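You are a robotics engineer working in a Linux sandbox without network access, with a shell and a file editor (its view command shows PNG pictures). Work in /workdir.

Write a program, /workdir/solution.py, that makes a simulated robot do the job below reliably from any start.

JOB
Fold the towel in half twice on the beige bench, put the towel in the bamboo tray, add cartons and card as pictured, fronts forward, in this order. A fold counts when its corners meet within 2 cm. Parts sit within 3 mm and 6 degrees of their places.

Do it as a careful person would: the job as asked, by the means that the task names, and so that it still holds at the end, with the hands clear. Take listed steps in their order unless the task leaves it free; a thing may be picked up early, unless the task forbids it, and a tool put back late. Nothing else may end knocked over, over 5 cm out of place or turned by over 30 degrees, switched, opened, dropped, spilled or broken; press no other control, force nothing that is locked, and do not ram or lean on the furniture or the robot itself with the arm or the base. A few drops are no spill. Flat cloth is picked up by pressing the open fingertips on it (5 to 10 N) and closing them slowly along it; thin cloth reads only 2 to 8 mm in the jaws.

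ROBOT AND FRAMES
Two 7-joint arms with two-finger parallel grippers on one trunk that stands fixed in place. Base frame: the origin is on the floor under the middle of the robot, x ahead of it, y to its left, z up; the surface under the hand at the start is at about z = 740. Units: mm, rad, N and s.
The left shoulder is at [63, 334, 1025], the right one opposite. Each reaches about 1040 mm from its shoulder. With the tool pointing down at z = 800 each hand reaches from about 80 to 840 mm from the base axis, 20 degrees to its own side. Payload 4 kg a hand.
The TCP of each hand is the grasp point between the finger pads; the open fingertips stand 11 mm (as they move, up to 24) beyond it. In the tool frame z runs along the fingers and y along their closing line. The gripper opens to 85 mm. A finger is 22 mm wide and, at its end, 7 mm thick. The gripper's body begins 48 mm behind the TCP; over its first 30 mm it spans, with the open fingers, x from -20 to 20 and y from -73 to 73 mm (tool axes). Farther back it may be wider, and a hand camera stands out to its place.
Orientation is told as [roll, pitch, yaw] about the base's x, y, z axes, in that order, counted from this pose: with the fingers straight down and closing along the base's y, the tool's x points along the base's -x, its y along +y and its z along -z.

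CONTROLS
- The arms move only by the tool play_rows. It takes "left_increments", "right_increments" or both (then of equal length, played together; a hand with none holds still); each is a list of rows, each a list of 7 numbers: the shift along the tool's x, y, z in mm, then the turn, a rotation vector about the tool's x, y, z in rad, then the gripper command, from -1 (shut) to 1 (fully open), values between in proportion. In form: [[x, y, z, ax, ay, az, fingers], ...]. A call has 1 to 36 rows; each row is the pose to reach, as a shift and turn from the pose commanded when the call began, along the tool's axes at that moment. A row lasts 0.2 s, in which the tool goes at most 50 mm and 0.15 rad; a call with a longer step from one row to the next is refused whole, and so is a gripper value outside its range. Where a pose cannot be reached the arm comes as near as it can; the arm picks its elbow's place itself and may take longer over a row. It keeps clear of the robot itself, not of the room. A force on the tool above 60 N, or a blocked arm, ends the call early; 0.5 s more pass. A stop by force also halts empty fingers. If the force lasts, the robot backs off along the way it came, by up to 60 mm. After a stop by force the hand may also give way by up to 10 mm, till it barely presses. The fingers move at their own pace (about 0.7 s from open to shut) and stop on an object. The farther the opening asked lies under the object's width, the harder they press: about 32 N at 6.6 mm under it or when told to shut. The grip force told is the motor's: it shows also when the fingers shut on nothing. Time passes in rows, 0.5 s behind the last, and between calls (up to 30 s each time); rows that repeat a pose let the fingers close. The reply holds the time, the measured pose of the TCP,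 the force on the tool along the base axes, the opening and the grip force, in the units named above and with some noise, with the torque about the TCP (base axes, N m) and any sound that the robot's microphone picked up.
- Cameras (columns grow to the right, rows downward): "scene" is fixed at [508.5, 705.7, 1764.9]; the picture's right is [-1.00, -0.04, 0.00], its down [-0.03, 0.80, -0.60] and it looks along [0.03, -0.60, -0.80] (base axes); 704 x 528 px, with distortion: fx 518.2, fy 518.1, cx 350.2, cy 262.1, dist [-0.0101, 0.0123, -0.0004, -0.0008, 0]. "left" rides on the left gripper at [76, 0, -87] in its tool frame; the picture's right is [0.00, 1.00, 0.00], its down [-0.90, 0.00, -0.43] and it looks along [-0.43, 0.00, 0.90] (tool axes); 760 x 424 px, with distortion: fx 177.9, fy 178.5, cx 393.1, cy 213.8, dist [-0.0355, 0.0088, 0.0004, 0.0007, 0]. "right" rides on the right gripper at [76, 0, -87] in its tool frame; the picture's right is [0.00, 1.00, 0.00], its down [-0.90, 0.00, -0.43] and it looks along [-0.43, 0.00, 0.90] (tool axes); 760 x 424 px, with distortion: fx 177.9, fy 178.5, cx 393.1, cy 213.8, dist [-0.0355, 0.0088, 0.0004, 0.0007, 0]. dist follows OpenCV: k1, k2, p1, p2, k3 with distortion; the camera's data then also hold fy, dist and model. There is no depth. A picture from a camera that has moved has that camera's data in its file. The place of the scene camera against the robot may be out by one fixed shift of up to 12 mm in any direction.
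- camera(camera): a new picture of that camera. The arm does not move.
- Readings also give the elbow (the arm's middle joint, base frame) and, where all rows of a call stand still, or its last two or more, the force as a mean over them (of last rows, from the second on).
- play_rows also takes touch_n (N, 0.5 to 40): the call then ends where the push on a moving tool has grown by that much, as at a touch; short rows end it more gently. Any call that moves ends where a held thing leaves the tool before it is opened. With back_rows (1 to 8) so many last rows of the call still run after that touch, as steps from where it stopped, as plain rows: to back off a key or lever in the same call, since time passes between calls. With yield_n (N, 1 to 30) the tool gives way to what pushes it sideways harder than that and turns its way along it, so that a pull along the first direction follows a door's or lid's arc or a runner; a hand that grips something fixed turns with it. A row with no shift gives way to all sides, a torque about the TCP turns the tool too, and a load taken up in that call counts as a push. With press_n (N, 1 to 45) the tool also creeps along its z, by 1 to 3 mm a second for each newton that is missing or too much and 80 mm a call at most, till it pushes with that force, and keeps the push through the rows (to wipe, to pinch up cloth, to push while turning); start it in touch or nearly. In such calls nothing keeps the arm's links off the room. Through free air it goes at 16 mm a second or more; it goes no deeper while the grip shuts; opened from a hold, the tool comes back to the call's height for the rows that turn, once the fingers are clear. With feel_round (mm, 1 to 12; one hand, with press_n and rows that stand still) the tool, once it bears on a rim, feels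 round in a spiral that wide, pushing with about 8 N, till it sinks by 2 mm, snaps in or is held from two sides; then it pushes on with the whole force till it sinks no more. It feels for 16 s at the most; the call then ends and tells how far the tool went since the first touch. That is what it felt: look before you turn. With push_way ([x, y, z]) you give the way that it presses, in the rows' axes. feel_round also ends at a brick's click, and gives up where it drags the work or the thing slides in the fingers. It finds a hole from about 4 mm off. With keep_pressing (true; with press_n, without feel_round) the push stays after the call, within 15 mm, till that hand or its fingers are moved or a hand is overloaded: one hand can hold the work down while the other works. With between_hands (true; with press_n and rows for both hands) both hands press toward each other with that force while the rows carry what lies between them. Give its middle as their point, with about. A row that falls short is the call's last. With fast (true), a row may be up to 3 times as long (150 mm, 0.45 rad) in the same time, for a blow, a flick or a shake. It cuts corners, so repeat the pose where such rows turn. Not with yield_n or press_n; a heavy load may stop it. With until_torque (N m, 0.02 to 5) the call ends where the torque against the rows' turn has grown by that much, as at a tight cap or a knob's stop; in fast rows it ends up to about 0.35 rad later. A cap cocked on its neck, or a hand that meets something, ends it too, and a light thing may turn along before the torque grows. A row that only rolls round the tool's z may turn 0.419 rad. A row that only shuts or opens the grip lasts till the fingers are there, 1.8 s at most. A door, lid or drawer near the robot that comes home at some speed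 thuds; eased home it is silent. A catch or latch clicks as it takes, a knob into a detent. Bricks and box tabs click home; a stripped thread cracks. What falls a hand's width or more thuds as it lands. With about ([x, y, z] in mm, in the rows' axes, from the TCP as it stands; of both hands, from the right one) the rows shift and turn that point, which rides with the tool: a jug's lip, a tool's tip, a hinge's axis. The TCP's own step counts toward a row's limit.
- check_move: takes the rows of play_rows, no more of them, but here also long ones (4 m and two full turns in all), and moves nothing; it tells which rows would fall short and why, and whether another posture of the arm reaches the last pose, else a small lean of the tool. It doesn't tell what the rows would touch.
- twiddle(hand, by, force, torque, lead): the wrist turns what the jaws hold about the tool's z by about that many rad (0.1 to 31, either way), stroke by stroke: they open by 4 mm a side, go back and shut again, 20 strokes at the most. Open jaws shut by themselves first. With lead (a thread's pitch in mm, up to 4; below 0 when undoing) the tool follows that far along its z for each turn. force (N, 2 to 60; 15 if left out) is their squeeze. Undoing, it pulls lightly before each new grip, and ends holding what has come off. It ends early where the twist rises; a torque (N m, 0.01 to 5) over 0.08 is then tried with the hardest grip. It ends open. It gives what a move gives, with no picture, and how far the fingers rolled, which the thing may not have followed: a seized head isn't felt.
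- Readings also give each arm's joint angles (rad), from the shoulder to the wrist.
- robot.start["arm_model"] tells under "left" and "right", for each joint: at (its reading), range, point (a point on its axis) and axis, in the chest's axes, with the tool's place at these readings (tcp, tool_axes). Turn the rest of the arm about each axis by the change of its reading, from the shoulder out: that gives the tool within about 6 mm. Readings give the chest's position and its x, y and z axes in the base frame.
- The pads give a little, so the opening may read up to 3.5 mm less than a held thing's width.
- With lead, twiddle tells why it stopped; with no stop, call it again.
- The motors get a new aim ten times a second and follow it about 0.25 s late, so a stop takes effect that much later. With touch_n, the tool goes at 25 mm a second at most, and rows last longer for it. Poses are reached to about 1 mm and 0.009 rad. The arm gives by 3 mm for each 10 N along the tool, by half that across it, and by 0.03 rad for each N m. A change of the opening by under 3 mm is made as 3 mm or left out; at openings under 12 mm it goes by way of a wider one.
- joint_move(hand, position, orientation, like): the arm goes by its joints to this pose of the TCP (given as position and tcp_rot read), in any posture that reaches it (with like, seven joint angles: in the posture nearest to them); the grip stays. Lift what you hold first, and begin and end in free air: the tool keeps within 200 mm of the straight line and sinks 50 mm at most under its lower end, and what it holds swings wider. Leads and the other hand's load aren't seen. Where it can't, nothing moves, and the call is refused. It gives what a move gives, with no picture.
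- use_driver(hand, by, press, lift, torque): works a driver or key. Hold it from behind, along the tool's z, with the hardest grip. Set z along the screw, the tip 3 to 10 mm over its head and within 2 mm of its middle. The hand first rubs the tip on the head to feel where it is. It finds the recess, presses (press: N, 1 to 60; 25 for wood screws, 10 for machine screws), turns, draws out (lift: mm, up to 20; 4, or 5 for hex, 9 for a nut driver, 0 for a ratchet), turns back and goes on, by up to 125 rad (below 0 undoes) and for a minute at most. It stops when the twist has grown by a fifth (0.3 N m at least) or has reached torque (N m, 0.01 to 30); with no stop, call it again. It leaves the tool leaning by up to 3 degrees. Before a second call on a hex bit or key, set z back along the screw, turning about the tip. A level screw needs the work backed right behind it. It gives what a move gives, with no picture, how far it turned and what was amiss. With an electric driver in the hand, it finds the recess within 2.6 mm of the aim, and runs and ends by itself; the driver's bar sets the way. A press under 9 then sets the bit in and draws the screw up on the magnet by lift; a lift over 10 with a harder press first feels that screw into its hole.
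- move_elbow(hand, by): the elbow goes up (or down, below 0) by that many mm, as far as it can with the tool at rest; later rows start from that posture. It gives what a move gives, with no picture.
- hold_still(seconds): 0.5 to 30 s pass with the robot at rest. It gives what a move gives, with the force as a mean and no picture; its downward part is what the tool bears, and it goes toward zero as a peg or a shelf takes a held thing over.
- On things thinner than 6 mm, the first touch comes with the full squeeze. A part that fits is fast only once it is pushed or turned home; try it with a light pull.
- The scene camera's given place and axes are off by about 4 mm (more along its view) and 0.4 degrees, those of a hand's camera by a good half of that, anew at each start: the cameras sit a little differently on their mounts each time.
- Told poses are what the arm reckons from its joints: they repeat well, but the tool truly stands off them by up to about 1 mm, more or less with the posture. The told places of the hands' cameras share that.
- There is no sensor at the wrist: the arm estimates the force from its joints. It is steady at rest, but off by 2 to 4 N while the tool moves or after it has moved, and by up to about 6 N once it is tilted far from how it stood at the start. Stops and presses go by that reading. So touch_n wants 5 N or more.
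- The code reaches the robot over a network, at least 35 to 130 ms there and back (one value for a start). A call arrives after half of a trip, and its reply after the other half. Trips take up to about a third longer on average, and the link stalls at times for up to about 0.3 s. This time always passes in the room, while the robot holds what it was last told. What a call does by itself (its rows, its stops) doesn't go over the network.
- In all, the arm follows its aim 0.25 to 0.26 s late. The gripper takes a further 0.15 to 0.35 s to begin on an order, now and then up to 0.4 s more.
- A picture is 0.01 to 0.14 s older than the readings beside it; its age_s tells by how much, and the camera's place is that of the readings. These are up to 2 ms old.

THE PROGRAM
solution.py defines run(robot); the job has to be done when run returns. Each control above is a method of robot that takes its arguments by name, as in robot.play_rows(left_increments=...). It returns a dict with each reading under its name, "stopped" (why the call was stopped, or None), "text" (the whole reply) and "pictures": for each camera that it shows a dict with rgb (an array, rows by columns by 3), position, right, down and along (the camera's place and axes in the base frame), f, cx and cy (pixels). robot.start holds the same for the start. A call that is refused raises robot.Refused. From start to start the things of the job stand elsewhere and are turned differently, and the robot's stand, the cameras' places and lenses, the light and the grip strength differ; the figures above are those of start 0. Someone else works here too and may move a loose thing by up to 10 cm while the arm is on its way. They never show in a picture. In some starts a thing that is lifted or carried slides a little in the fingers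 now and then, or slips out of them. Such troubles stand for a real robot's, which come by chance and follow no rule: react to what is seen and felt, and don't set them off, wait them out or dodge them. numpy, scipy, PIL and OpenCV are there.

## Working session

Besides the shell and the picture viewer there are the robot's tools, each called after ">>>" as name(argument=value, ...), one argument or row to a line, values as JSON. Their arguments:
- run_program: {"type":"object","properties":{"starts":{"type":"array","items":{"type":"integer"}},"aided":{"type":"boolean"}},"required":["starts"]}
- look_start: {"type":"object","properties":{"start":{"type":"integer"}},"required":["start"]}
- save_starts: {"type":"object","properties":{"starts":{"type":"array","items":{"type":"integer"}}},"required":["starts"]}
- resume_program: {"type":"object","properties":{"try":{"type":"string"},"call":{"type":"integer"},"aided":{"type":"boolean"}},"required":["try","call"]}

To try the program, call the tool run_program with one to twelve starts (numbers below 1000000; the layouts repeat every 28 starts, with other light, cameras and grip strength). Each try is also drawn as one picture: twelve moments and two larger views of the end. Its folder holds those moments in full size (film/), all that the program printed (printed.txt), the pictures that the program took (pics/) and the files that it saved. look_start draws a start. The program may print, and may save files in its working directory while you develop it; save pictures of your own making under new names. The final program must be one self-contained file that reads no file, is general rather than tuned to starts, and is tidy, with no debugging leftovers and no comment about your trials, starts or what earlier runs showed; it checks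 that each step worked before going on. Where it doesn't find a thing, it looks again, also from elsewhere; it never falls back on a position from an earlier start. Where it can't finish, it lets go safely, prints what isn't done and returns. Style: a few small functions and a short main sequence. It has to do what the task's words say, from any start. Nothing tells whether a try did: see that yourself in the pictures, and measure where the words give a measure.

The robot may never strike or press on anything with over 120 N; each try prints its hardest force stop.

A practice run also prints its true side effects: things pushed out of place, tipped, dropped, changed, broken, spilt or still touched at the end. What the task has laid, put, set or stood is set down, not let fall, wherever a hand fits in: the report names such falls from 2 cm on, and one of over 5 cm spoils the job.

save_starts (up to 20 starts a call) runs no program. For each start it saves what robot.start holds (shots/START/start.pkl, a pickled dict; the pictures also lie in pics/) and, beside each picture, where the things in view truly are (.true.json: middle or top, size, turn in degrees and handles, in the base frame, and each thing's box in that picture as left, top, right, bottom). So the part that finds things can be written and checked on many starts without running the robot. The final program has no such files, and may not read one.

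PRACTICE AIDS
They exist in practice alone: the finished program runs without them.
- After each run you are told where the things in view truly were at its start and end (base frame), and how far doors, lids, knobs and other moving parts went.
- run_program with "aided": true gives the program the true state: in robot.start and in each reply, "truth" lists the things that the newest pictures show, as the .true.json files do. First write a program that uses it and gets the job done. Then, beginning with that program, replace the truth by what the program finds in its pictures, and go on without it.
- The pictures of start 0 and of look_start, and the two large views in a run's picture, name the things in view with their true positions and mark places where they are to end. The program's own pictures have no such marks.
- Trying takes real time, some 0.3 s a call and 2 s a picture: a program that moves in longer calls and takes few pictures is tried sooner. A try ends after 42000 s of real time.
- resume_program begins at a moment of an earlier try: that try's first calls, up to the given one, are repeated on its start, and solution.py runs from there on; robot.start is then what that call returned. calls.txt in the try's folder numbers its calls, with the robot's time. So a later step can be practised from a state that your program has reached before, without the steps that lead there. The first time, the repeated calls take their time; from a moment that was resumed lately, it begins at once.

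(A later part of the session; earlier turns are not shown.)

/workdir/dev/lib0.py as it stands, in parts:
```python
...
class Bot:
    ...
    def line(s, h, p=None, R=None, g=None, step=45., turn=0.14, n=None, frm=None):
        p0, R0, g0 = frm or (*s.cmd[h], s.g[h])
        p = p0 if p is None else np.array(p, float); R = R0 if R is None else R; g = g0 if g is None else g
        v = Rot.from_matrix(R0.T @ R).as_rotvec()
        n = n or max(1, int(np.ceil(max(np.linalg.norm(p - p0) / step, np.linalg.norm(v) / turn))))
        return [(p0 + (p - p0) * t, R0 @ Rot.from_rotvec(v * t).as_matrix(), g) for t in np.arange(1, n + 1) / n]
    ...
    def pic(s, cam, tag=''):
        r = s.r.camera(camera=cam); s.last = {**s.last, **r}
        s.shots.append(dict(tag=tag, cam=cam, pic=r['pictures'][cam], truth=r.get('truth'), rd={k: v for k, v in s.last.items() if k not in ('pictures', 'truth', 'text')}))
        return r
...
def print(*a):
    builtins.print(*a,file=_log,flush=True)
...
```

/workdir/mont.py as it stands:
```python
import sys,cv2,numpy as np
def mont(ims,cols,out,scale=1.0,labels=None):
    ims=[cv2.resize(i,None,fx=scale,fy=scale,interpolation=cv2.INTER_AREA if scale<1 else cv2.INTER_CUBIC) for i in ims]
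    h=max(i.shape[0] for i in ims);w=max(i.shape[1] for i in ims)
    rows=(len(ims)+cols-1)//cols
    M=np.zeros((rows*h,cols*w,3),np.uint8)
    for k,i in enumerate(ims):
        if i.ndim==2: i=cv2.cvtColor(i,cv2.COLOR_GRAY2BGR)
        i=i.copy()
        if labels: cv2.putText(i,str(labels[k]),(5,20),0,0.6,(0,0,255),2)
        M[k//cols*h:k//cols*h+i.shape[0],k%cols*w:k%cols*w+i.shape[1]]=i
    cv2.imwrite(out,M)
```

```bash
cd /workdir; cat > vis.py <<'EOF'
import numpy as np, cv2, pickle, glob
def project(P, pic):
    P = np.asarray(P, float); d = P - np.array(pic['position'])
    z = d @ np.array(pic['along']); x = d @ np.array(pic['right']) / z; y = d @ np.array(pic['down']) / z
    k1,k2,p1,p2,k3 = pic['dist']; r2 = x*x+y*y; k = 1+r2*(k1+r2*(k2+r2*k3))
    return np.stack([pic['f']*(x*k+2*p1*x*y+p2*(r2+2*x*x))+pic['cx'], pic['fy']*(y*k+p1*(r2+2*y*y)+2*p2*x*y)+pic['cy']], -1), z
def ortho(pic, c, z, hw, hh, res=1.0, yaw=0):
    # picture up = +x, left = +y
    a = np.arange(hh, -hh, -res); b = np.arange(hw, -hw, -res); A, B = np.meshgrid(a, b, indexing='ij')
    cs, sn = np.cos(np.radians(yaw)), np.sin(np.radians(yaw))
    P = np.stack([c[0]+A*cs-B*sn, c[1]+A*sn+B*cs, np.full_like(A, z)], -1)
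    uv, zz = project(P, pic); uv[zz < 1] = -10
    return cv2.remap(pic['rgb'], uv[..., 0].astype('f4'), uv[..., 1].astype('f4'), cv2.INTER_CUBIC)
def load(n, s): return pickle.load(open(glob.glob('runs/%03d_*start%s' % (n, s))[0]+'/shots.pkl', 'rb'))
def th(T, name, key='centre'):
    T = T['things'] if isinstance(T, dict) else T
    return next((t for t in T if t['name'] == name and key in t), None)
EOF
python3 -c "
from vis import *
from mont import *
S=load(4,13)
for s in S: print(s['tag'],s['cam'],np.round(s['pic']['position']),s['rd']['right_position'],s['rd']['right_tcp_rot'])
print(th(S[1]['truth'],'bamboo tray','top'))
ims=[s['pic']['rgb'][...,::-1] for s in S if s['tag'] in('tray','pock','slot','slot2')]
mont(ims,2,'v/m.png',1.0)
"
```

```text
Traceback (most recent call last):
  File "<string>", line 5, in <module>
    for s in S: print(s['tag'],s['cam'],np.round(s['pic']['position']),s['rd']['right_position'],s['rd']['right_tcp_rot'])
                                                                       ~~~~~~~^^^^^^^^^^^^^^^^^^
KeyError: 'right_position'
```

View /workdir/v/m.png

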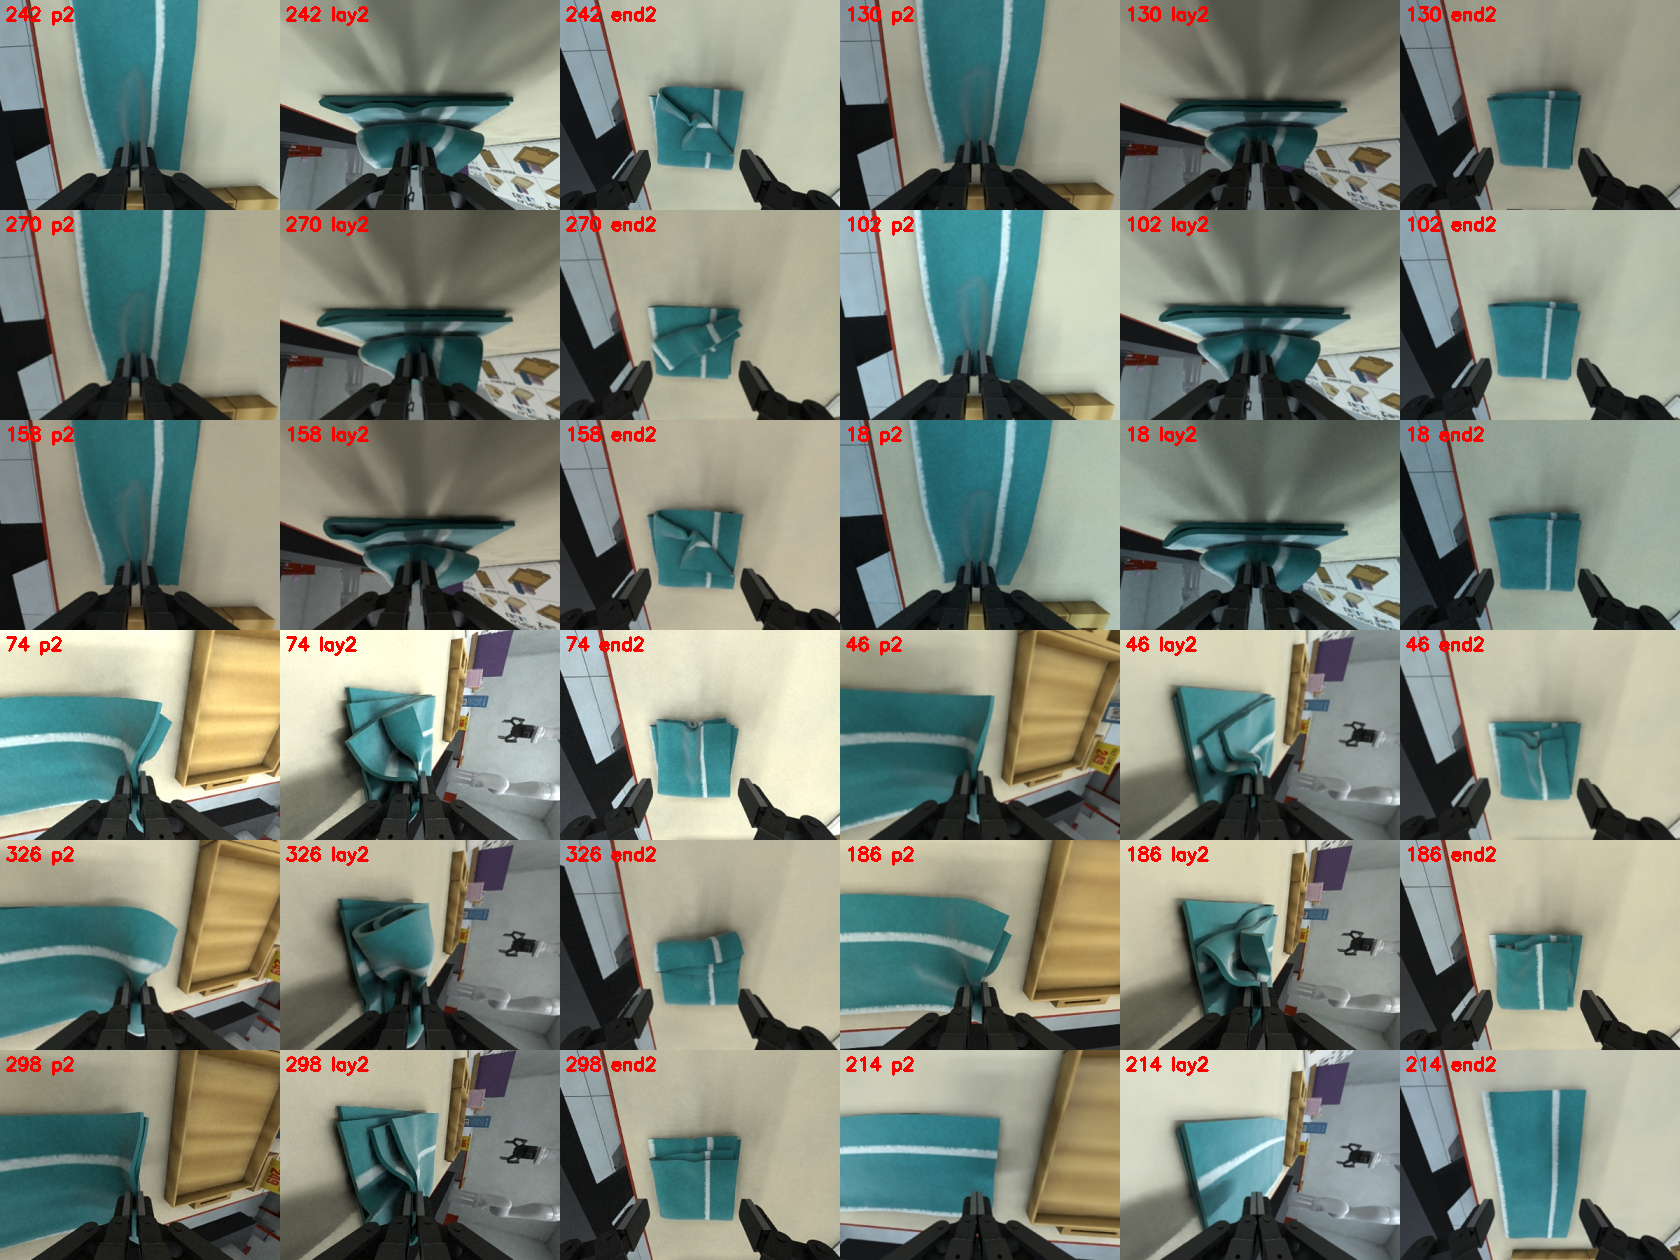

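```bash
cd /workdir; python3 -c "
from vis import *
from mont import *
S=load(4,13)
for s in S: print(s['tag'],s['cam'],np.round(s['pic']['position']),np.round(s['pic']['along'],2))
print(th(S[1]['truth'],'bamboo tray','top'))
ims=[s['pic']['rgb'][0:330,150:650,::-1] for s in S if s['tag'] in('tray','pock','slot','slot2')]
mont(ims,2,'v/m.png',1.6)
"
```

```text
trayhi right [ 428. -152. 1086.] [ 0.43 -0.   -0.9 ]
tray right [ 461. -152. 1007.] [ 0.1 -0.  -1. ]
pock right [ 518. -153.  897.] [ 0.43 -0.   -0.9 ]
slot right [ 287. -153.  896.] [ 0.43 -0.   -0.9 ]
slot2 right [ 227. -153.  896.] [ 0.43 -0.   -0.9 ]
board right [509. -52. 918.] [ 0.91 -0.   -0.42]
up right [ 467. -153. 1037.] [ 0.43  0.01 -0.9 ]
small cream cartona right [ 632. -310. 1016.] [ 0.43  0.   -0.9 ]
small cream cartonb right [ 556. -310.  986.] [ 0.43  0.   -0.9 ]
large wash cartona right [ 456. -332. 1016.] [ 0.43  0.   -0.9 ]
large wash cartonb right [ 380. -331.  991.] [ 0.43  0.   -0.9 ]
price carda right [ 343. -313. 1016.] [ 0.43  0.   -0.9 ]
price cardb right [ 267. -313.  986.] [ 0.43  0.   -0.9 ]
{'name': 'bamboo tray', 'top': [423.0, -152.0, 745.0], 'size': [200.0, 200.0], 'yaw': -90.0}
```

View /workdir/v/m.png

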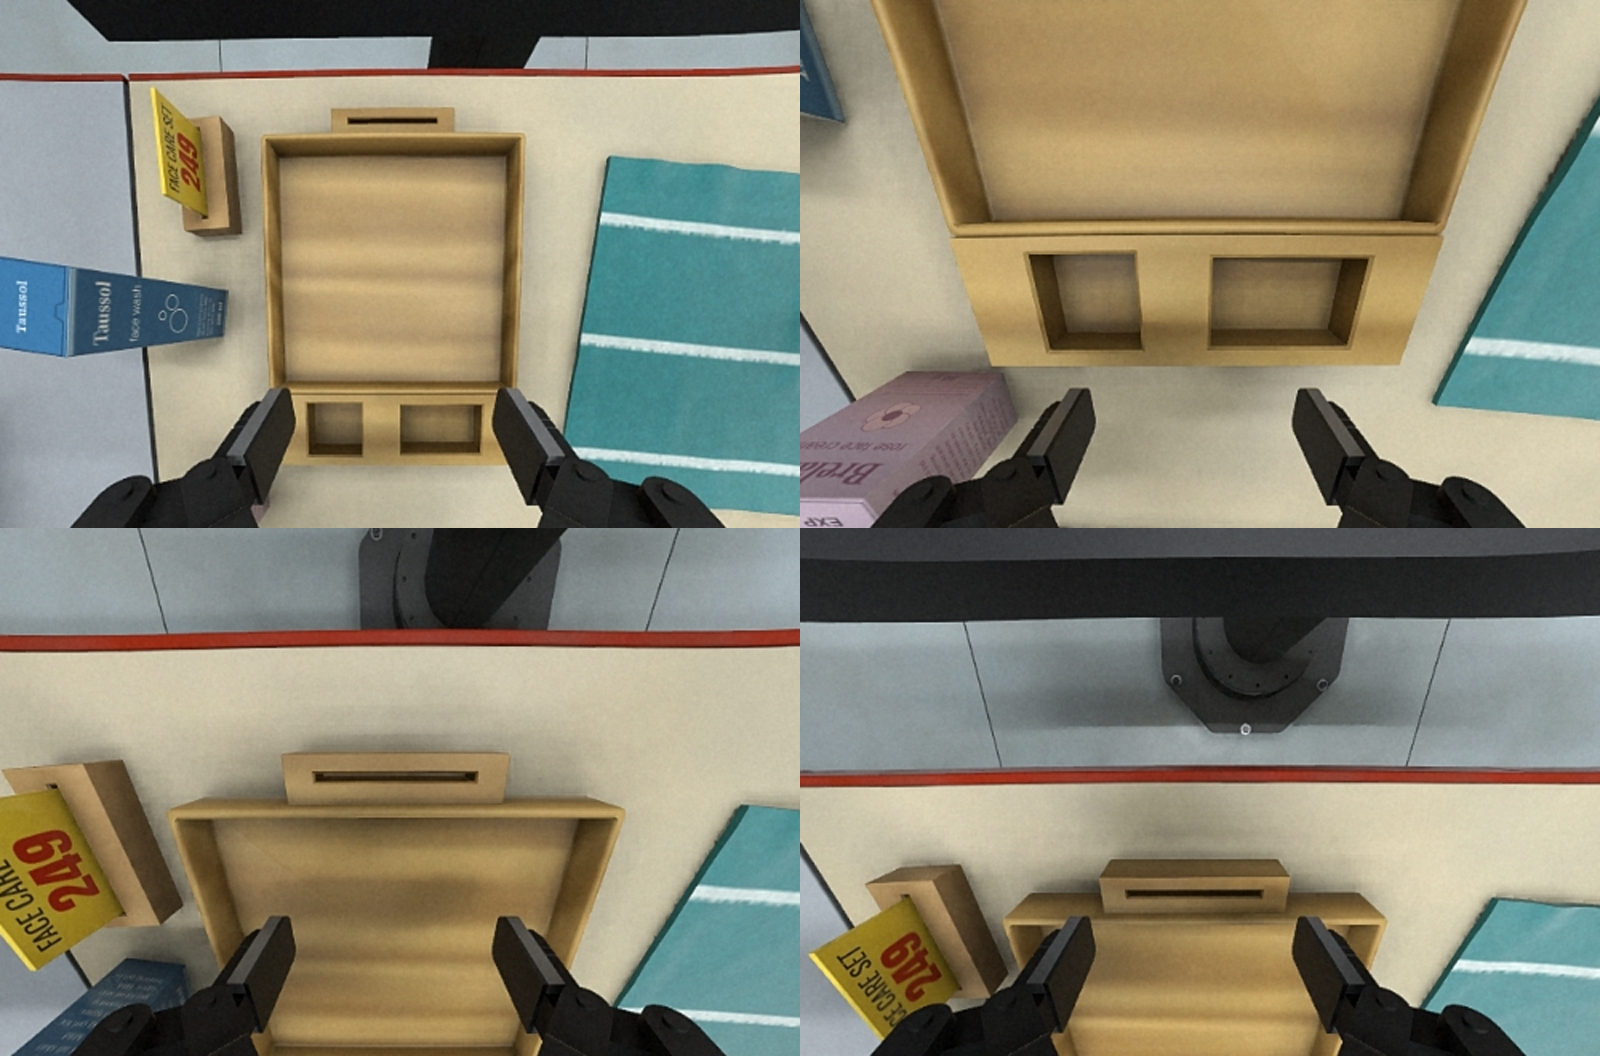

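```bash
cd /workdir; cat > /tmp/a.py <<'EOF'
from vis import *
from mont import *
S={s['tag']:s['pic'] for s in load(4,13)}
def o(tag,cx,z,hh=45,hw=115,res=1/6):
    im=ortho(S[tag],(423+cx,-152),z,hw,hh,res)[...,::-1].copy()
    for k in range(-110,111,10):
        X=int((hw-k)/res); cv2.line(im,(X,0),(X,10),(0,0,255),1); cv2.putText(im,str(k),(X-10,22),0,0.35,(0,0,255),1)
    for k in range(int(np.ceil((cx-hh)/10))*10,cx+hh,10):
        Y=int((hh-(k-cx))/res); cv2.line(im,(0,Y),(10,Y),(0,0,255),1); cv2.putText(im,str(k),(12,Y+4),0,0.35,(0,0,255),1)
    return im
cv2.imwrite('v/m.png',np.vstack([o('pock',135,768),o('slot',-115,762,22),o('slot2',-115,762,22)]))
EOF
PYTHONPATH=. python3 /tmp/a.py
```

```text
Traceback (most recent call last):
  File "/tmp/a.py", line 1, in <module>
    from vis import *
  File "/workdir/vis.py", line 1, in <module>
    import numpy as np, cv2, pickle, glob
ModuleNotFoundError: No module named 'cv2'
```

View /workdir/v/m.png

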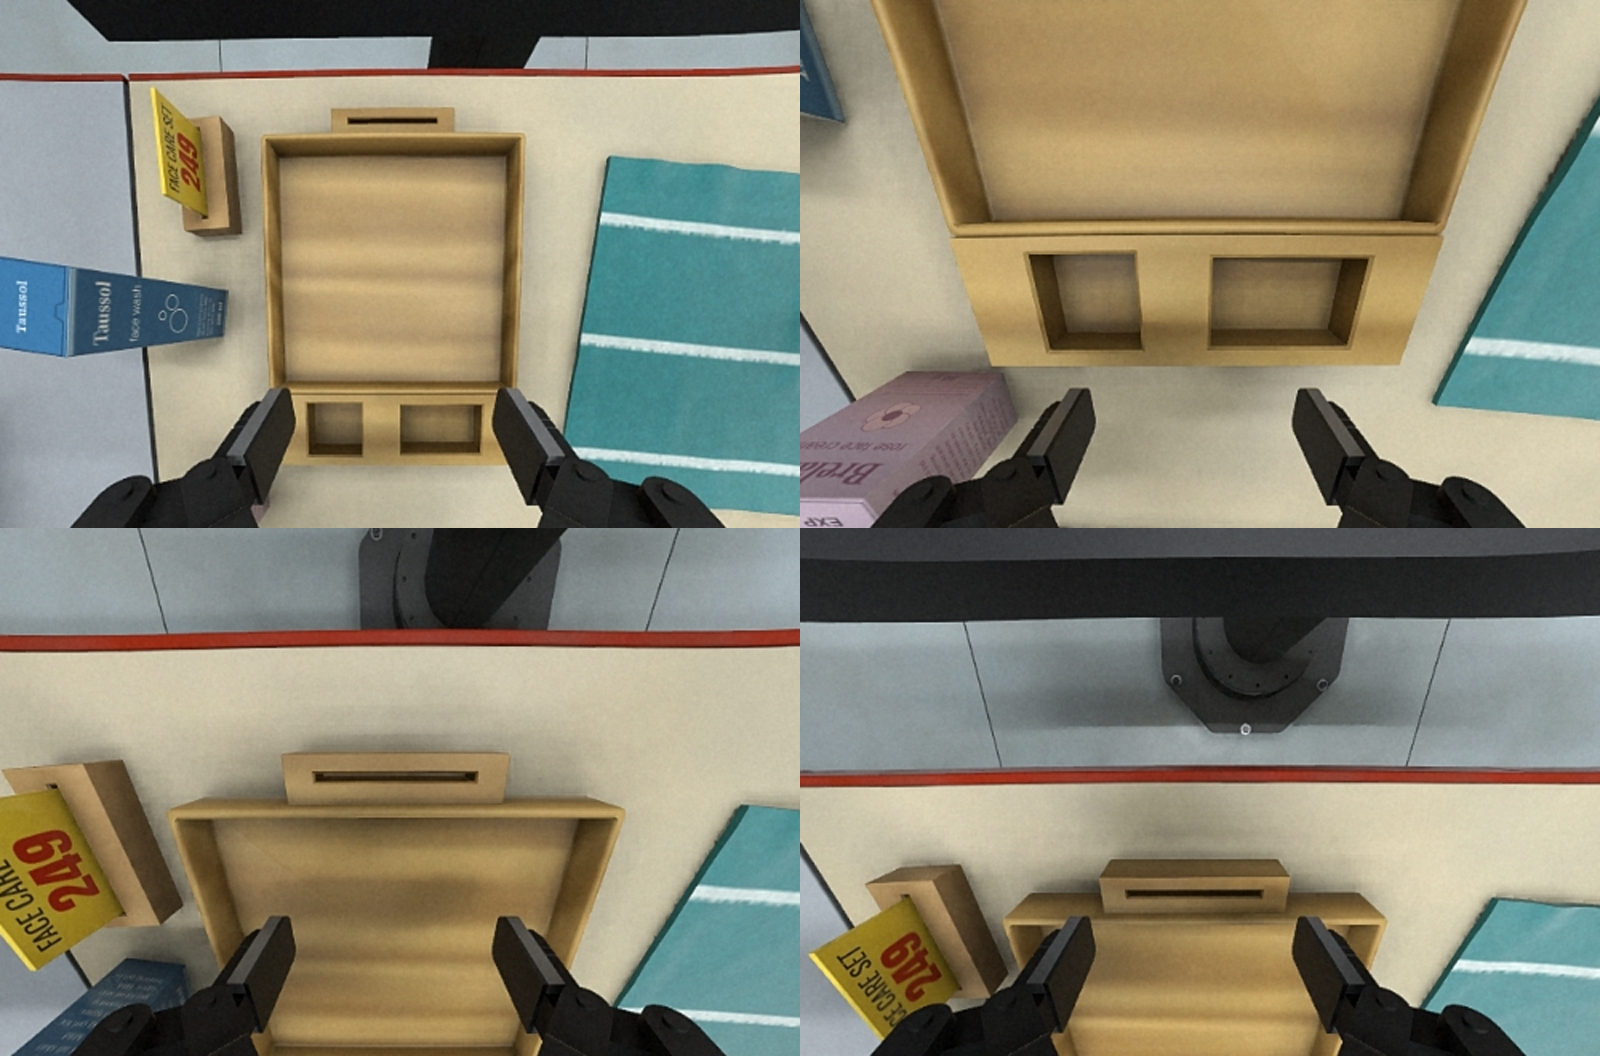

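```bash
cd /workdir; cp /tmp/a.py t_a.py; rm v/m.png; python3 t_a.py; ls v/m.png
```

```text
v/m.png
```

View /workdir/v/m.png

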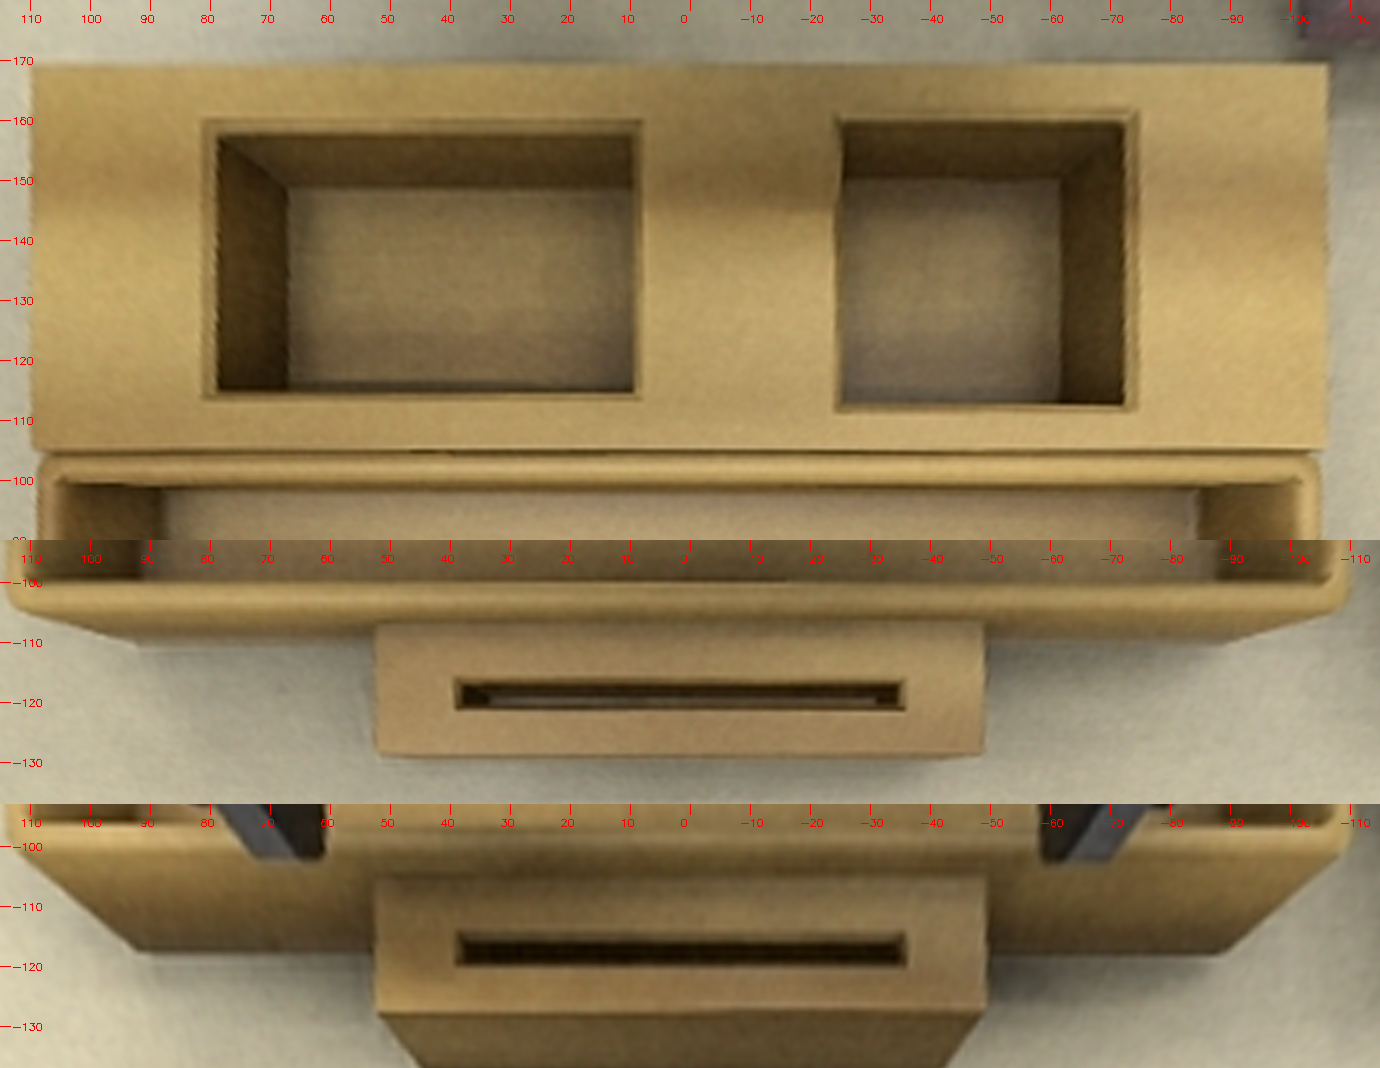

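```bash
cd /workdir; cat > t_a.py <<'EOF'
from vis import *
import json
np.set_printoptions(precision=2,suppress=True,linewidth=200)
S=pickle.load(open('shots/0/start.pkl','rb'))
print(S.keys())
for h in ('right',):
    M=S['arm_model'][h]
    print(json.dumps(M))
for s in range(28):
    S=pickle.load(open('shots/%d/start.pkl'%s,'rb'))
    T=[]
    for f in glob.glob('shots/%d/pics/*.true.json'%s):
        t=json.load(open(f)); T+=t['things'] if isinstance(t,dict) else t
    tr=th(T,'bamboo tray','top'); tr=np.array(tr['top']) if tr else np.zeros(3)
    o=[]
    for n in ('large wash carton','small cream carton','price card'):
        t=th(T,n); o.append((np.array(t['centre'])-tr)[:2].astype(int).tolist()+[int(t['yaw'])] if t else None)
    t=th(T,'towel')
    print(s,tr[:2].astype(int).tolist(),*o,'tw',np.array(t['centre'][:2],int).tolist(),'qR',np.array(S['right_joint angles']).round(1).tolist(),np.round(np.degrees(S['right_tcp_rot'][2])),'qL',np.array(S['left_joint angles']).round(1).tolist())
EOF
python3 t_a.py | sed 's/, /,/g'
```

```text
dict_keys(['stopped','text','clock','left_position','left_tcp_rot','left_ft_force','left_wrist_torque','left_gripper_width','left_finger_force','left_joint angles','left_elbow','right_position','right_tcp_rot','right_ft_force','right_wrist_torque','right_gripper_width','right_finger_force','right_joint angles','right_elbow','chest position','chest axes','pictures','arm_model'])
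{"at": [0.62308,0.45728,1.25664,1.45159,-0.43389,1.54252,-2.52724],"range": [[-3.05433,3.05433],[-2.19911,2.19911],[-3.05433,3.05433],[0.03491,2.53073],[-3.05433,3.05433],[-2.04204,2.04204],[-3.05433,3.05433]],"point": [[60.0,-330.0,-128.4],[63.1,-334.4,0.0],[142.3,-285.4,188.8],[221.0,-226.4,374.9],[394.6,-341.6,366.2],[481.3,-402.4,363.2],[481.3,-402.1,195.7]],"axis": [[0.0,0.0,1.0],[-0.5835,0.8121,0.0],[-0.3585,-0.2576,-0.8973],[0.5126,0.749,-0.4198],[-0.8173,0.5755,0.0287],[0.5758,0.8176,0.0004],[0.0001,-0.0006,1.0]],"slides": [false,false,false,false,false,false,false],"tcp": [481.3,-402.1,53.7],"tool_axes": [[-1.0,-0.0008,0.0001],[-0.0008,1.0,0.0006],[-0.0001,0.0006,-1.0]]}
0 [573,-252] [19,-145,-86] [183,-169,124] [-99,-190,169] tw [617,112] qR [0.6,0.5,1.3,1.5,-0.4,1.5,-2.5] 0.0 qL [0.7,0.3,-0.1,1.5,0.0,1.3,2.3]
1 [473,-252] [24,-179,138] [249,-127,31] [-70,-172,172] tw [524,121] qR [0.1,0.5,0.8,1.4,-0.3,1.4,-2.5] 0.0 qL [0.8,0.3,0.0,1.5,-0.0,1.3,2.4]
2 [573,-252] [-74,-235,-133] [23,-179,150] [-80,-165,-179] tw [651,139] qR [0.0,0.6,0.7,1.4,-0.4,1.3,-2.4] 0.0 qL [0.6,0.4,-0.2,1.5,0.1,1.3,2.3]
3 [473,-252] [38,-171,144] [190,-159,87] [-85,-172,162] tw [526,126] qR [0.5,0.4,1.1,1.6,-0.4,1.3,-2.5] 0.0 qL [0.4,0.5,-0.4,1.4,0.2,1.2,2.4]
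4 [473,-202] [106,-169,-95] [259,-220,-94] [-69,-172,-147] tw [578,143] qR [-0.7,0.4,0.4,1.5,-0.2,1.3,-2.0] -0.0 qL [0.2,0.6,-0.5,1.1,0.3,1.5,2.5]
5 [623,-202] [31,-184,-5] [136,-171,21] [-68,-173,157] tw [650,209] qR [-0.5,0.5,0.7,1.4,-0.3,1.4,-1.9] 0.0 qL [0.3,0.4,-0.4,1.3,0.1,1.5,2.5]
6 [523,-202] [-101,-232,-178] [175,-165,-73] [29,-187,165] tw [623,165] qR [0.5,0.4,0.9,1.6,-0.3,1.3,-2.7] 0.0 qL [0.1,0.6,-0.5,1.3,0.3,1.4,2.5]
7 [423,-202] [186,-197,-103] [49,-222,-136] [-95,-180,-167] tw [504,204] qR [-0.9,0.4,0.2,1.4,-0.1,1.4,-2.0] -0.0 qL [0.1,0.6,-0.6,1.2,0.3,1.4,2.5]
8 [523,-252] [94,-157,-164] [230,-93,-110] [-36,-156,180] tw [609,125] qR [0.6,0.5,1.1,1.7,-0.5,1.3,-2.5] 0.0 qL [0.4,0.5,-0.3,1.4,0.2,1.2,2.4]
9 [423,-302] [215,-124,122] [90,-183,-134] [-93,-153,-166] tw [494,117] qR [-0.0,0.2,0.6,1.8,-0.1,1.2,-2.5] 0.0 qL [0.7,0.4,-0.1,1.6,0.0,1.2,2.3]
10 [423,-102] [162,-235,108] [244,-173,3] [-88,-189,174] tw [507,238] qR [-0.4,0.6,-1.1,1.4,0.5,1.4,2.4] 0.0 qL [-0.1,0.5,-0.6,1.4,0.3,1.4,2.6]
11 [473,-302] [-27,-229,-180] [235,-82,146] [-104,-167,176] tw [515,68] qR [0.5,0.3,1.1,1.6,-0.3,1.4,-2.5] 0.0 qL [0.6,0.4,-0.3,1.5,0.1,1.3,2.2]
12 [423,-252] [25,-187,95] [207,-231,64] [-82,-166,-166] tw [494,146] qR [-0.0,0.6,0.7,1.2,-0.4,1.4,-2.4] 0.0 qL [0.7,0.4,-0.1,1.6,0.0,1.2,2.3]
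13 [423,-152] [34,-178,172] [210,-157,-91] [-79,-160,-177] tw [494,181] qR [-0.8,0.6,-1.5,1.5,0.6,1.6,2.5] 0.0 qL [0.2,0.6,-0.5,1.2,0.3,1.4,2.4]
14 [623,-152] [-119,-229,176] [67,-178,152] [-102,-145,-176] tw [747,225] qR [-0.6,0.6,-1.4,1.5,0.6,1.5,2.4] 0.0 qL [0.1,0.4,-0.6,1.5,0.2,1.3,2.4]
15 [623,-202] [42,-178,-45] [142,-176,-124] [-79,-178,-177] tw [677,185] qR [-1.1,0.1,-0.1,1.7,0.0,1.3,-2.2] 0.0 qL [0.1,0.6,-0.6,1.3,0.3,1.4,2.5]
16 [423,-102] [103,-165,1] [237,-75,-142] [-109,-197,179] tw [487,307] qR [-0.3,0.5,-1.0,1.4,0.4,1.4,2.5] 0.0 qL [-0.4,0.6,-1.2,1.4,0.6,1.5,2.4]
17 [523,-152] [116,-170,101] [32,-178,86] [-95,-186,175] tw [606,210] qR [-0.6,0.6,-1.3,1.4,0.5,1.5,2.5] 0.0 qL [0.1,0.6,-0.6,1.2,0.3,1.4,2.5]
18 [473,-152] [16,-190,11] [110,-179,16] [-85,-152,-175] tw [516,166] qR [-0.5,0.7,-1.0,1.4,0.6,1.4,2.6] 0.0 qL [0.1,0.5,-0.5,1.3,0.2,1.3,2.6]
19 [473,-252] [-89,-228,98] [78,-182,-160] [-49,-159,173] tw [540,141] qR [0.6,0.5,1.1,1.6,-0.5,1.3,-2.5] 0.0 qL [0.5,0.5,-0.3,1.4,0.1,1.3,2.4]
20 [523,-202] [110,-167,56] [214,-139,-87] [-12,-182,176] tw [562,146] qR [0.8,0.4,1.4,1.6,-0.4,1.5,-2.5] 0.0 qL [0.0,0.4,-0.7,1.4,0.3,1.4,2.4]
21 [423,-252] [26,-204,78] [340,-170,20] [-110,-157,-176] tw [448,75] qR [0.0,0.6,0.7,1.3,-0.4,1.4,-2.4] -0.0 qL [0.3,0.6,-0.4,0.9,0.2,1.6,2.5]
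22 [473,-102] [102,-173,112] [222,-54,4] [-25,-152,164] tw [567,288] qR [-0.4,0.6,-1.0,1.5,0.5,1.3,2.5] 0.0 qL [-0.0,0.3,-0.6,1.5,0.1,1.4,2.6]
23 [523,-102] [181,-167,51] [25,-165,-158] [-92,-190,169] tw [612,263] qR [-0.8,0.6,-1.5,1.6,0.6,1.5,2.4] 0.0 qL [0.1,0.4,-0.6,1.5,0.2,1.4,2.4]
24 [523,-202] [15,-162,37] [127,-213,19] [-105,-161,161] tw [568,138] qR [-0.7,0.4,0.5,1.5,-0.2,1.3,-2.0] 0.0 qL [0.4,0.4,-0.3,1.2,0.1,1.5,2.4]
25 [473,-102] [84,-169,-87] [232,-99,-178] [-64,-188,-179] tw [501,245] qR [-0.5,0.5,-1.0,1.6,0.5,1.3,2.5] 0.0 qL [-0.1,0.6,-0.8,1.4,0.4,1.3,2.5]
26 [523,-252] [35,-182,-28] [218,-162,-52] [-108,-180,-175] tw [561,129] qR [0.1,0.7,0.9,1.3,-0.5,1.4,-2.4] 0.0 qL [0.4,0.4,-0.3,1.3,0.1,1.5,2.5]
27 [423,-102] [133,-149,-78] [215,-183,172] [-31,-161,-167] tw [457,261] qR [-0.4,0.6,-1.1,1.5,0.5,1.3,2.5] 0.0 qL [-0.2,0.4,-0.6,1.5,0.2,1.3,2.7]
```

```bash
cd /workdir; mkdir -p src; cat > src/a_motion.py <<'EOF'
"""Fold a towel twice, lay it in the tray, then stand two cartons and a price card in the tray."""
import cv2
import numpy as np
from scipy.spatial.transform import Rotation

X, Y, Z = np.eye(3)
BENCH = 740.0
SHOULDER = {'left': np.array([63.0, 334.0, 1025.0]), 'right': np.array([63.0, -334.0, 1025.0])}
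SIDE = {'left': 1, 'right': -1}
FINGERS_DOWN = np.diag([-1.0, 1.0, -1.0])


class Trouble(Exception):
    """A step that did not work."""


# ---------------------------------------------------------------- moving the arms
# A pose is [x, y, z, yaw, lean about base x, lean about base y, opening], in mm and degrees.

def at(point, z):
    return np.array([point[0], point[1], z], float)


def heading(yaw):
    return np.array([np.cos(np.radians(yaw)), np.sin(np.radians(yaw)), 0.0])


def turned(degrees):
    return Rotation.from_rotvec(degrees, degrees=True).as_matrix()


def nearest_turn(angle, to, period=360.0):
    return angle - period * np.round((angle - to) / period)


def axes_of(pose):
    return turned([pose[4], pose[5], 0]) @ turned(Z * pose[3]) @ FINGERS_DOWN


def pose_of(point, yaw, opening, lean=(0, 0), tip=(0, 0, 0)):
    """The pose that puts the tool's point `tip` at `point`."""
    pose = np.array([*point, yaw, lean[0], lean[1], opening], float)
    pose[:3] -= axes_of(pose) @ tip
    return pose


def changed(pose, by=(0, 0, 0), z=None, opening=None):
    pose = np.array(pose, float)
    pose[:3] += by
    pose[2] = pose[2] if z is None else z
    pose[6] = pose[6] if opening is None else opening
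    return pose


def mid_yaw(hand, point):
    """The yaw at which the last joint is in the middle of its range."""
    way = point[:2] - SHOULDER[hand][:2]
    return np.degrees(np.arctan2(way[1], way[0])) + 180 * SIDE[hand]


class Arms:
    """Moves the hands through lists of poses and keeps the newest readings."""

    def __init__(self, robot):
        self.robot, self.reading = robot, dict(robot.start)
        self.opening = {hand: 85.0 for hand in SIDE}

    def pose(self, hand):
        point = np.array(self.reading[hand + '_position'], float)
        axes = Rotation.from_euler('xyz', self.reading[hand + '_tcp_rot']).as_matrix()
        normal = np.cross(Z, axes[:, 2])
        lean = normal / max(np.linalg.norm(normal), 1e-9) * np.degrees(np.arccos(min(1.0, axes[2, 2])))
        level = turned(-lean) @ axes
        wound = mid_yaw(hand, point) - SIDE[hand] * np.degrees(self.reading[hand + '_joint angles'][6])
        yaw = nearest_turn(np.degrees(np.arctan2(level[1, 0], level[0, 0])), wound)
        return np.array([*point, yaw, lean[0], lean[1], self.opening[hand]])

    def width(self, hand):
        return self.reading[hand + '_gripper_width']

    def force(self, hand):
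        return np.array(self.reading[hand + '_ft_force'], float)

    def play(self, paths, step=45.0, **options):
        """Takes each hand through its poses; returns why the move was stopped, or None."""
        rows = {hand: [self.pose(hand)] for hand in paths}
        for leg in zip(*paths.values()):
            spans = [goal - rows[hand][-1] for hand, goal in zip(paths, leg)]
            count = max(max(np.linalg.norm(s[:3]) / step, np.linalg.norm(s[3:6]) / 7.5, 1) for s in spans)
            for hand, goal in zip(paths, leg):
                rows[hand] += list(np.linspace(rows[hand][-1], goal, int(np.ceil(count)) + 1)[1:])
        for first in range(1, len(rows[hand]), 36):
            calls = {hand + '_increments': self._increments(hand, path[first:first + 36]) for hand, path in rows.items()}
            self.reading.update(self.robot.play_rows(**calls, **options))
            self.opening.update({hand: path[first:first + 36][-1][6] for hand, path in rows.items()})
            if self.reading['stopped']:
                break
        return self.reading['stopped']

    def _increments(self, hand, path):
        now = self.pose(hand)
        back = axes_of(now).T
        return [[*(back @ (pose[:3] - now[:3])).tolist(), *Rotation.from_matrix(back @ axes_of(pose)).as_rotvec().tolist(),
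                 float(np.clip(pose[6] / 42.5 - 1, -1, 1))] for pose in path]

    def move(self, hand, *poses, **options):
        return self.play({hand: poses}, **options)

    def grip(self, hand, opening):
        return self.move(hand, changed(self.pose(hand), opening=opening))

    def picture(self, camera):
        return self.robot.camera(camera=camera)['pictures'][camera]
EOF
cat > src/dbg.py <<'EOF'


# ---- development overlay
import os, pickle, time, builtins
np.set_printoptions(precision=1, suppress=True, linewidth=220)
_log = open('log.txt', 'w'); _shots = []
def log(*a): builtins.print(*a, file=_log, flush=True)
def variant(n):
    for k in range(n):
        try:
            os.close(os.open('/tmp/variant_%d' % k, os.O_CREAT | os.O_EXCL)); return k
        except FileExistsError: pass
    return 0
def thing(T, name, key='centre'):
    T = T['truth'] if isinstance(T, dict) and 'truth' in T else T
    T = T.get('things', []) if isinstance(T, dict) else (T or [])
    return next((t for t in T if t['name'] == name and key in t), None)
_play, _TAG, TRUTH = Arms.play, [''], {}
def note_truth(r):
    T = r.get('truth'); T = T.get('things', []) if isinstance(T, dict) else (T or [])
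    for t in T: TRUTH[t['name'] + ('' if 'centre' in t else ' top')] = t
def _dplay(self, paths, step=45.0, **o):
    r = _play(self, paths, step, **o); L = self.reading; note_truth(L)
    extra = [l[:200] for l in L['text'].split('\n') if not l.startswith(('left_', 'right_', 'chest', 'clock')) and 'joints allow' not in l]
    log('  [%.0f]' % L['clock'], ' | '.join('%s %s e=%s F=%s w=%s ff=%s q7=%.1f q3=%.1f' % (h[0], np.round(self.pose(h)[:6]).astype(int).tolist(), np.round((self.pose(h) - paths[h][-1])[:6], 1).tolist(), L[h + '_ft_force'], L[h + '_gripper_width'], L[h + '_finger_force'], L[h + '_joint angles'][6], L[h + '_joint angles'][2]) for h in paths).replace(', ', ','), list(o), r or '', 'NOTE %s' % extra if extra else '')
    return r
def _dpicture(self, camera, tag=None):
    import sys
    r = self.robot.camera(camera=camera); note_truth(r); pic = r['pictures'][camera]
    tag = tag or sys._getframe(1).f_code.co_name + ':' + sys._getframe(2).f_code.co_name
    log('  pic', len(_shots), camera, tag)
    _shots.append(dict(tag=tag, cam=camera, pic=pic, truth=r.get('truth'), pose={h: self.pose(h) for h in SIDE}, width={h: self.width(h) for h in SIDE}))
    return pic
Arms.play, Arms.picture = _dplay, _dpicture
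def save():
    out = []
    for s in _shots:
        s = dict(s); s['pic'] = dict(s['pic']); s['pic']['rgb'] = cv2.imencode('.png', s['pic']['rgb'])[1]; out.append(s)
    pickle.dump(out, open('shots.pkl', 'wb'))
EOF
cat > dev/f1.py <<'EOF'

ITEMS = {'large wash carton': dict(size=(44,44,135), place=(137,-50), deep=17), 'small cream carton': dict(size=(66,40,90), place=(137,42), deep=17), 'price card': dict(size=(70,3,62), place=(-117,0), deep=10)}
def run(robot):
    try: main(robot)
    finally: save()
def main(robot):
    V = variant(12); log('variant', V); a = Arms(robot); note_truth(robot.start); h = 'right'
    a.play({'left': [pose_of([430,260,1050], 90, 85)], 'right': [pose_of([430,-330,1050], -90, 85)]})
    a.picture('scene', 'survey'); a.picture('left', 'survey'); a.picture('right', 'survey')
    a.move('left', pose_of([400,520,1050], 90, 85))
    off = [(0,0),(0,0),(1,0),(-1,0),(0,1.5),(0,-1.5),(2,0),(-2,0),(0,2.5),(0,-2.5),(1.5,1.5),(-1.5,-1.5)][V]; squeeze = [2,4][V%2]
    tray = np.array(TRUTH['bamboo tray top']['top'])
    a.move(h, pose_of(at(tray+[21,-60,0], 960), -90, 85)); a.picture(h, 'tray')
    for name, I in ITEMS.items():
        w, d, H = I['size']; T = TRUTH[name]; c = np.array(T['centre']); top = T['foot_top_z'][1]
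        a.move(h, changed(a.pose(h), z=960))
        a.move(h, pose_of(at(c-Y*50, 960), -90, 85)); a.picture(h, name+' look')
        T = TRUTH[name]; c = np.array(T['centre'])
        yaw = nearest_turn(T['yaw'], mid_yaw(h, c))
        a.move(h, pose_of(at(c, 960), yaw, 85), pose_of(at(c, top+35), yaw, 85)); a.picture(h, name+' hover')
        T = TRUTH[name]; c = np.array(T['centre']); yaw = nearest_turn(T['yaw'], yaw)
        a.move(h, pose_of(at(c, top+35), yaw, d+24), pose_of(at(c, top-I['deep']), yaw, d+24), step=20); a.picture(h, name+' around')
        a.grip(h, d-squeeze if d > 10 else 0); a.picture(h, name+' held'); log('HELD', name, a.width(h), a.reading['right_finger_force'], TRUTH[name])
        g = a.opening[h]; zt = H-I['deep']; zc = 845 if name[0]=='l' else 820
        a.move(h, changed(a.pose(h), z=zc+zt), step=25); a.picture(h, name+' lifted')
        tray = np.array(TRUTH['bamboo tray top']['top']); goal = tray+[*I['place'], 0]+[*off, 0]
        a.move(h, pose_of(at(goal, zc+zt), -90, g), pose_of(at(goal, 778+zt), -90, g), step=25); a.picture(h, name+' over'); log('OVER', name, a.pose(h), TRUTH[name])
        a.move(h, pose_of(at(goal, 778+zt), -90, g))
        r = a.move(h, pose_of(at(goal, 741+zt), -90, g), step=4, touch_n=6); a.picture(h, name+' in'); log('IN', name, off, 'bottom z %.1f' % (a.pose(h)[2]-zt), a.force(h), r, TRUTH[name], TRUTH['bamboo tray'])
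        a.grip(h, d+20); a.move(h, changed(a.pose(h), z=960), step=30); a.picture(h, name+' after')
        log('END', name, off, np.array(TRUTH[name]['centre'])-tray, TRUTH[name]['yaw'], TRUTH[name]['tilt'], 'tray', np.array(TRUTH['bamboo tray top']['top'])-tray, TRUTH['bamboo tray top']['yaw'])
    a.move(h, pose_of(at(tray+[21,-60,0], 960), -90, 85)); a.picture(h, 'final')
EOF
cat src/a_motion.py src/dbg.py dev/f1.py > solution.py; rm -f /tmp/variant_*; python3 -c "import ast;ast.parse(open('solution.py').read())"; du -sh runs; df -h . | tail -1
```

```text
1.4G	runs
/dev/vda        252G  2.9G   79G   4% /
```

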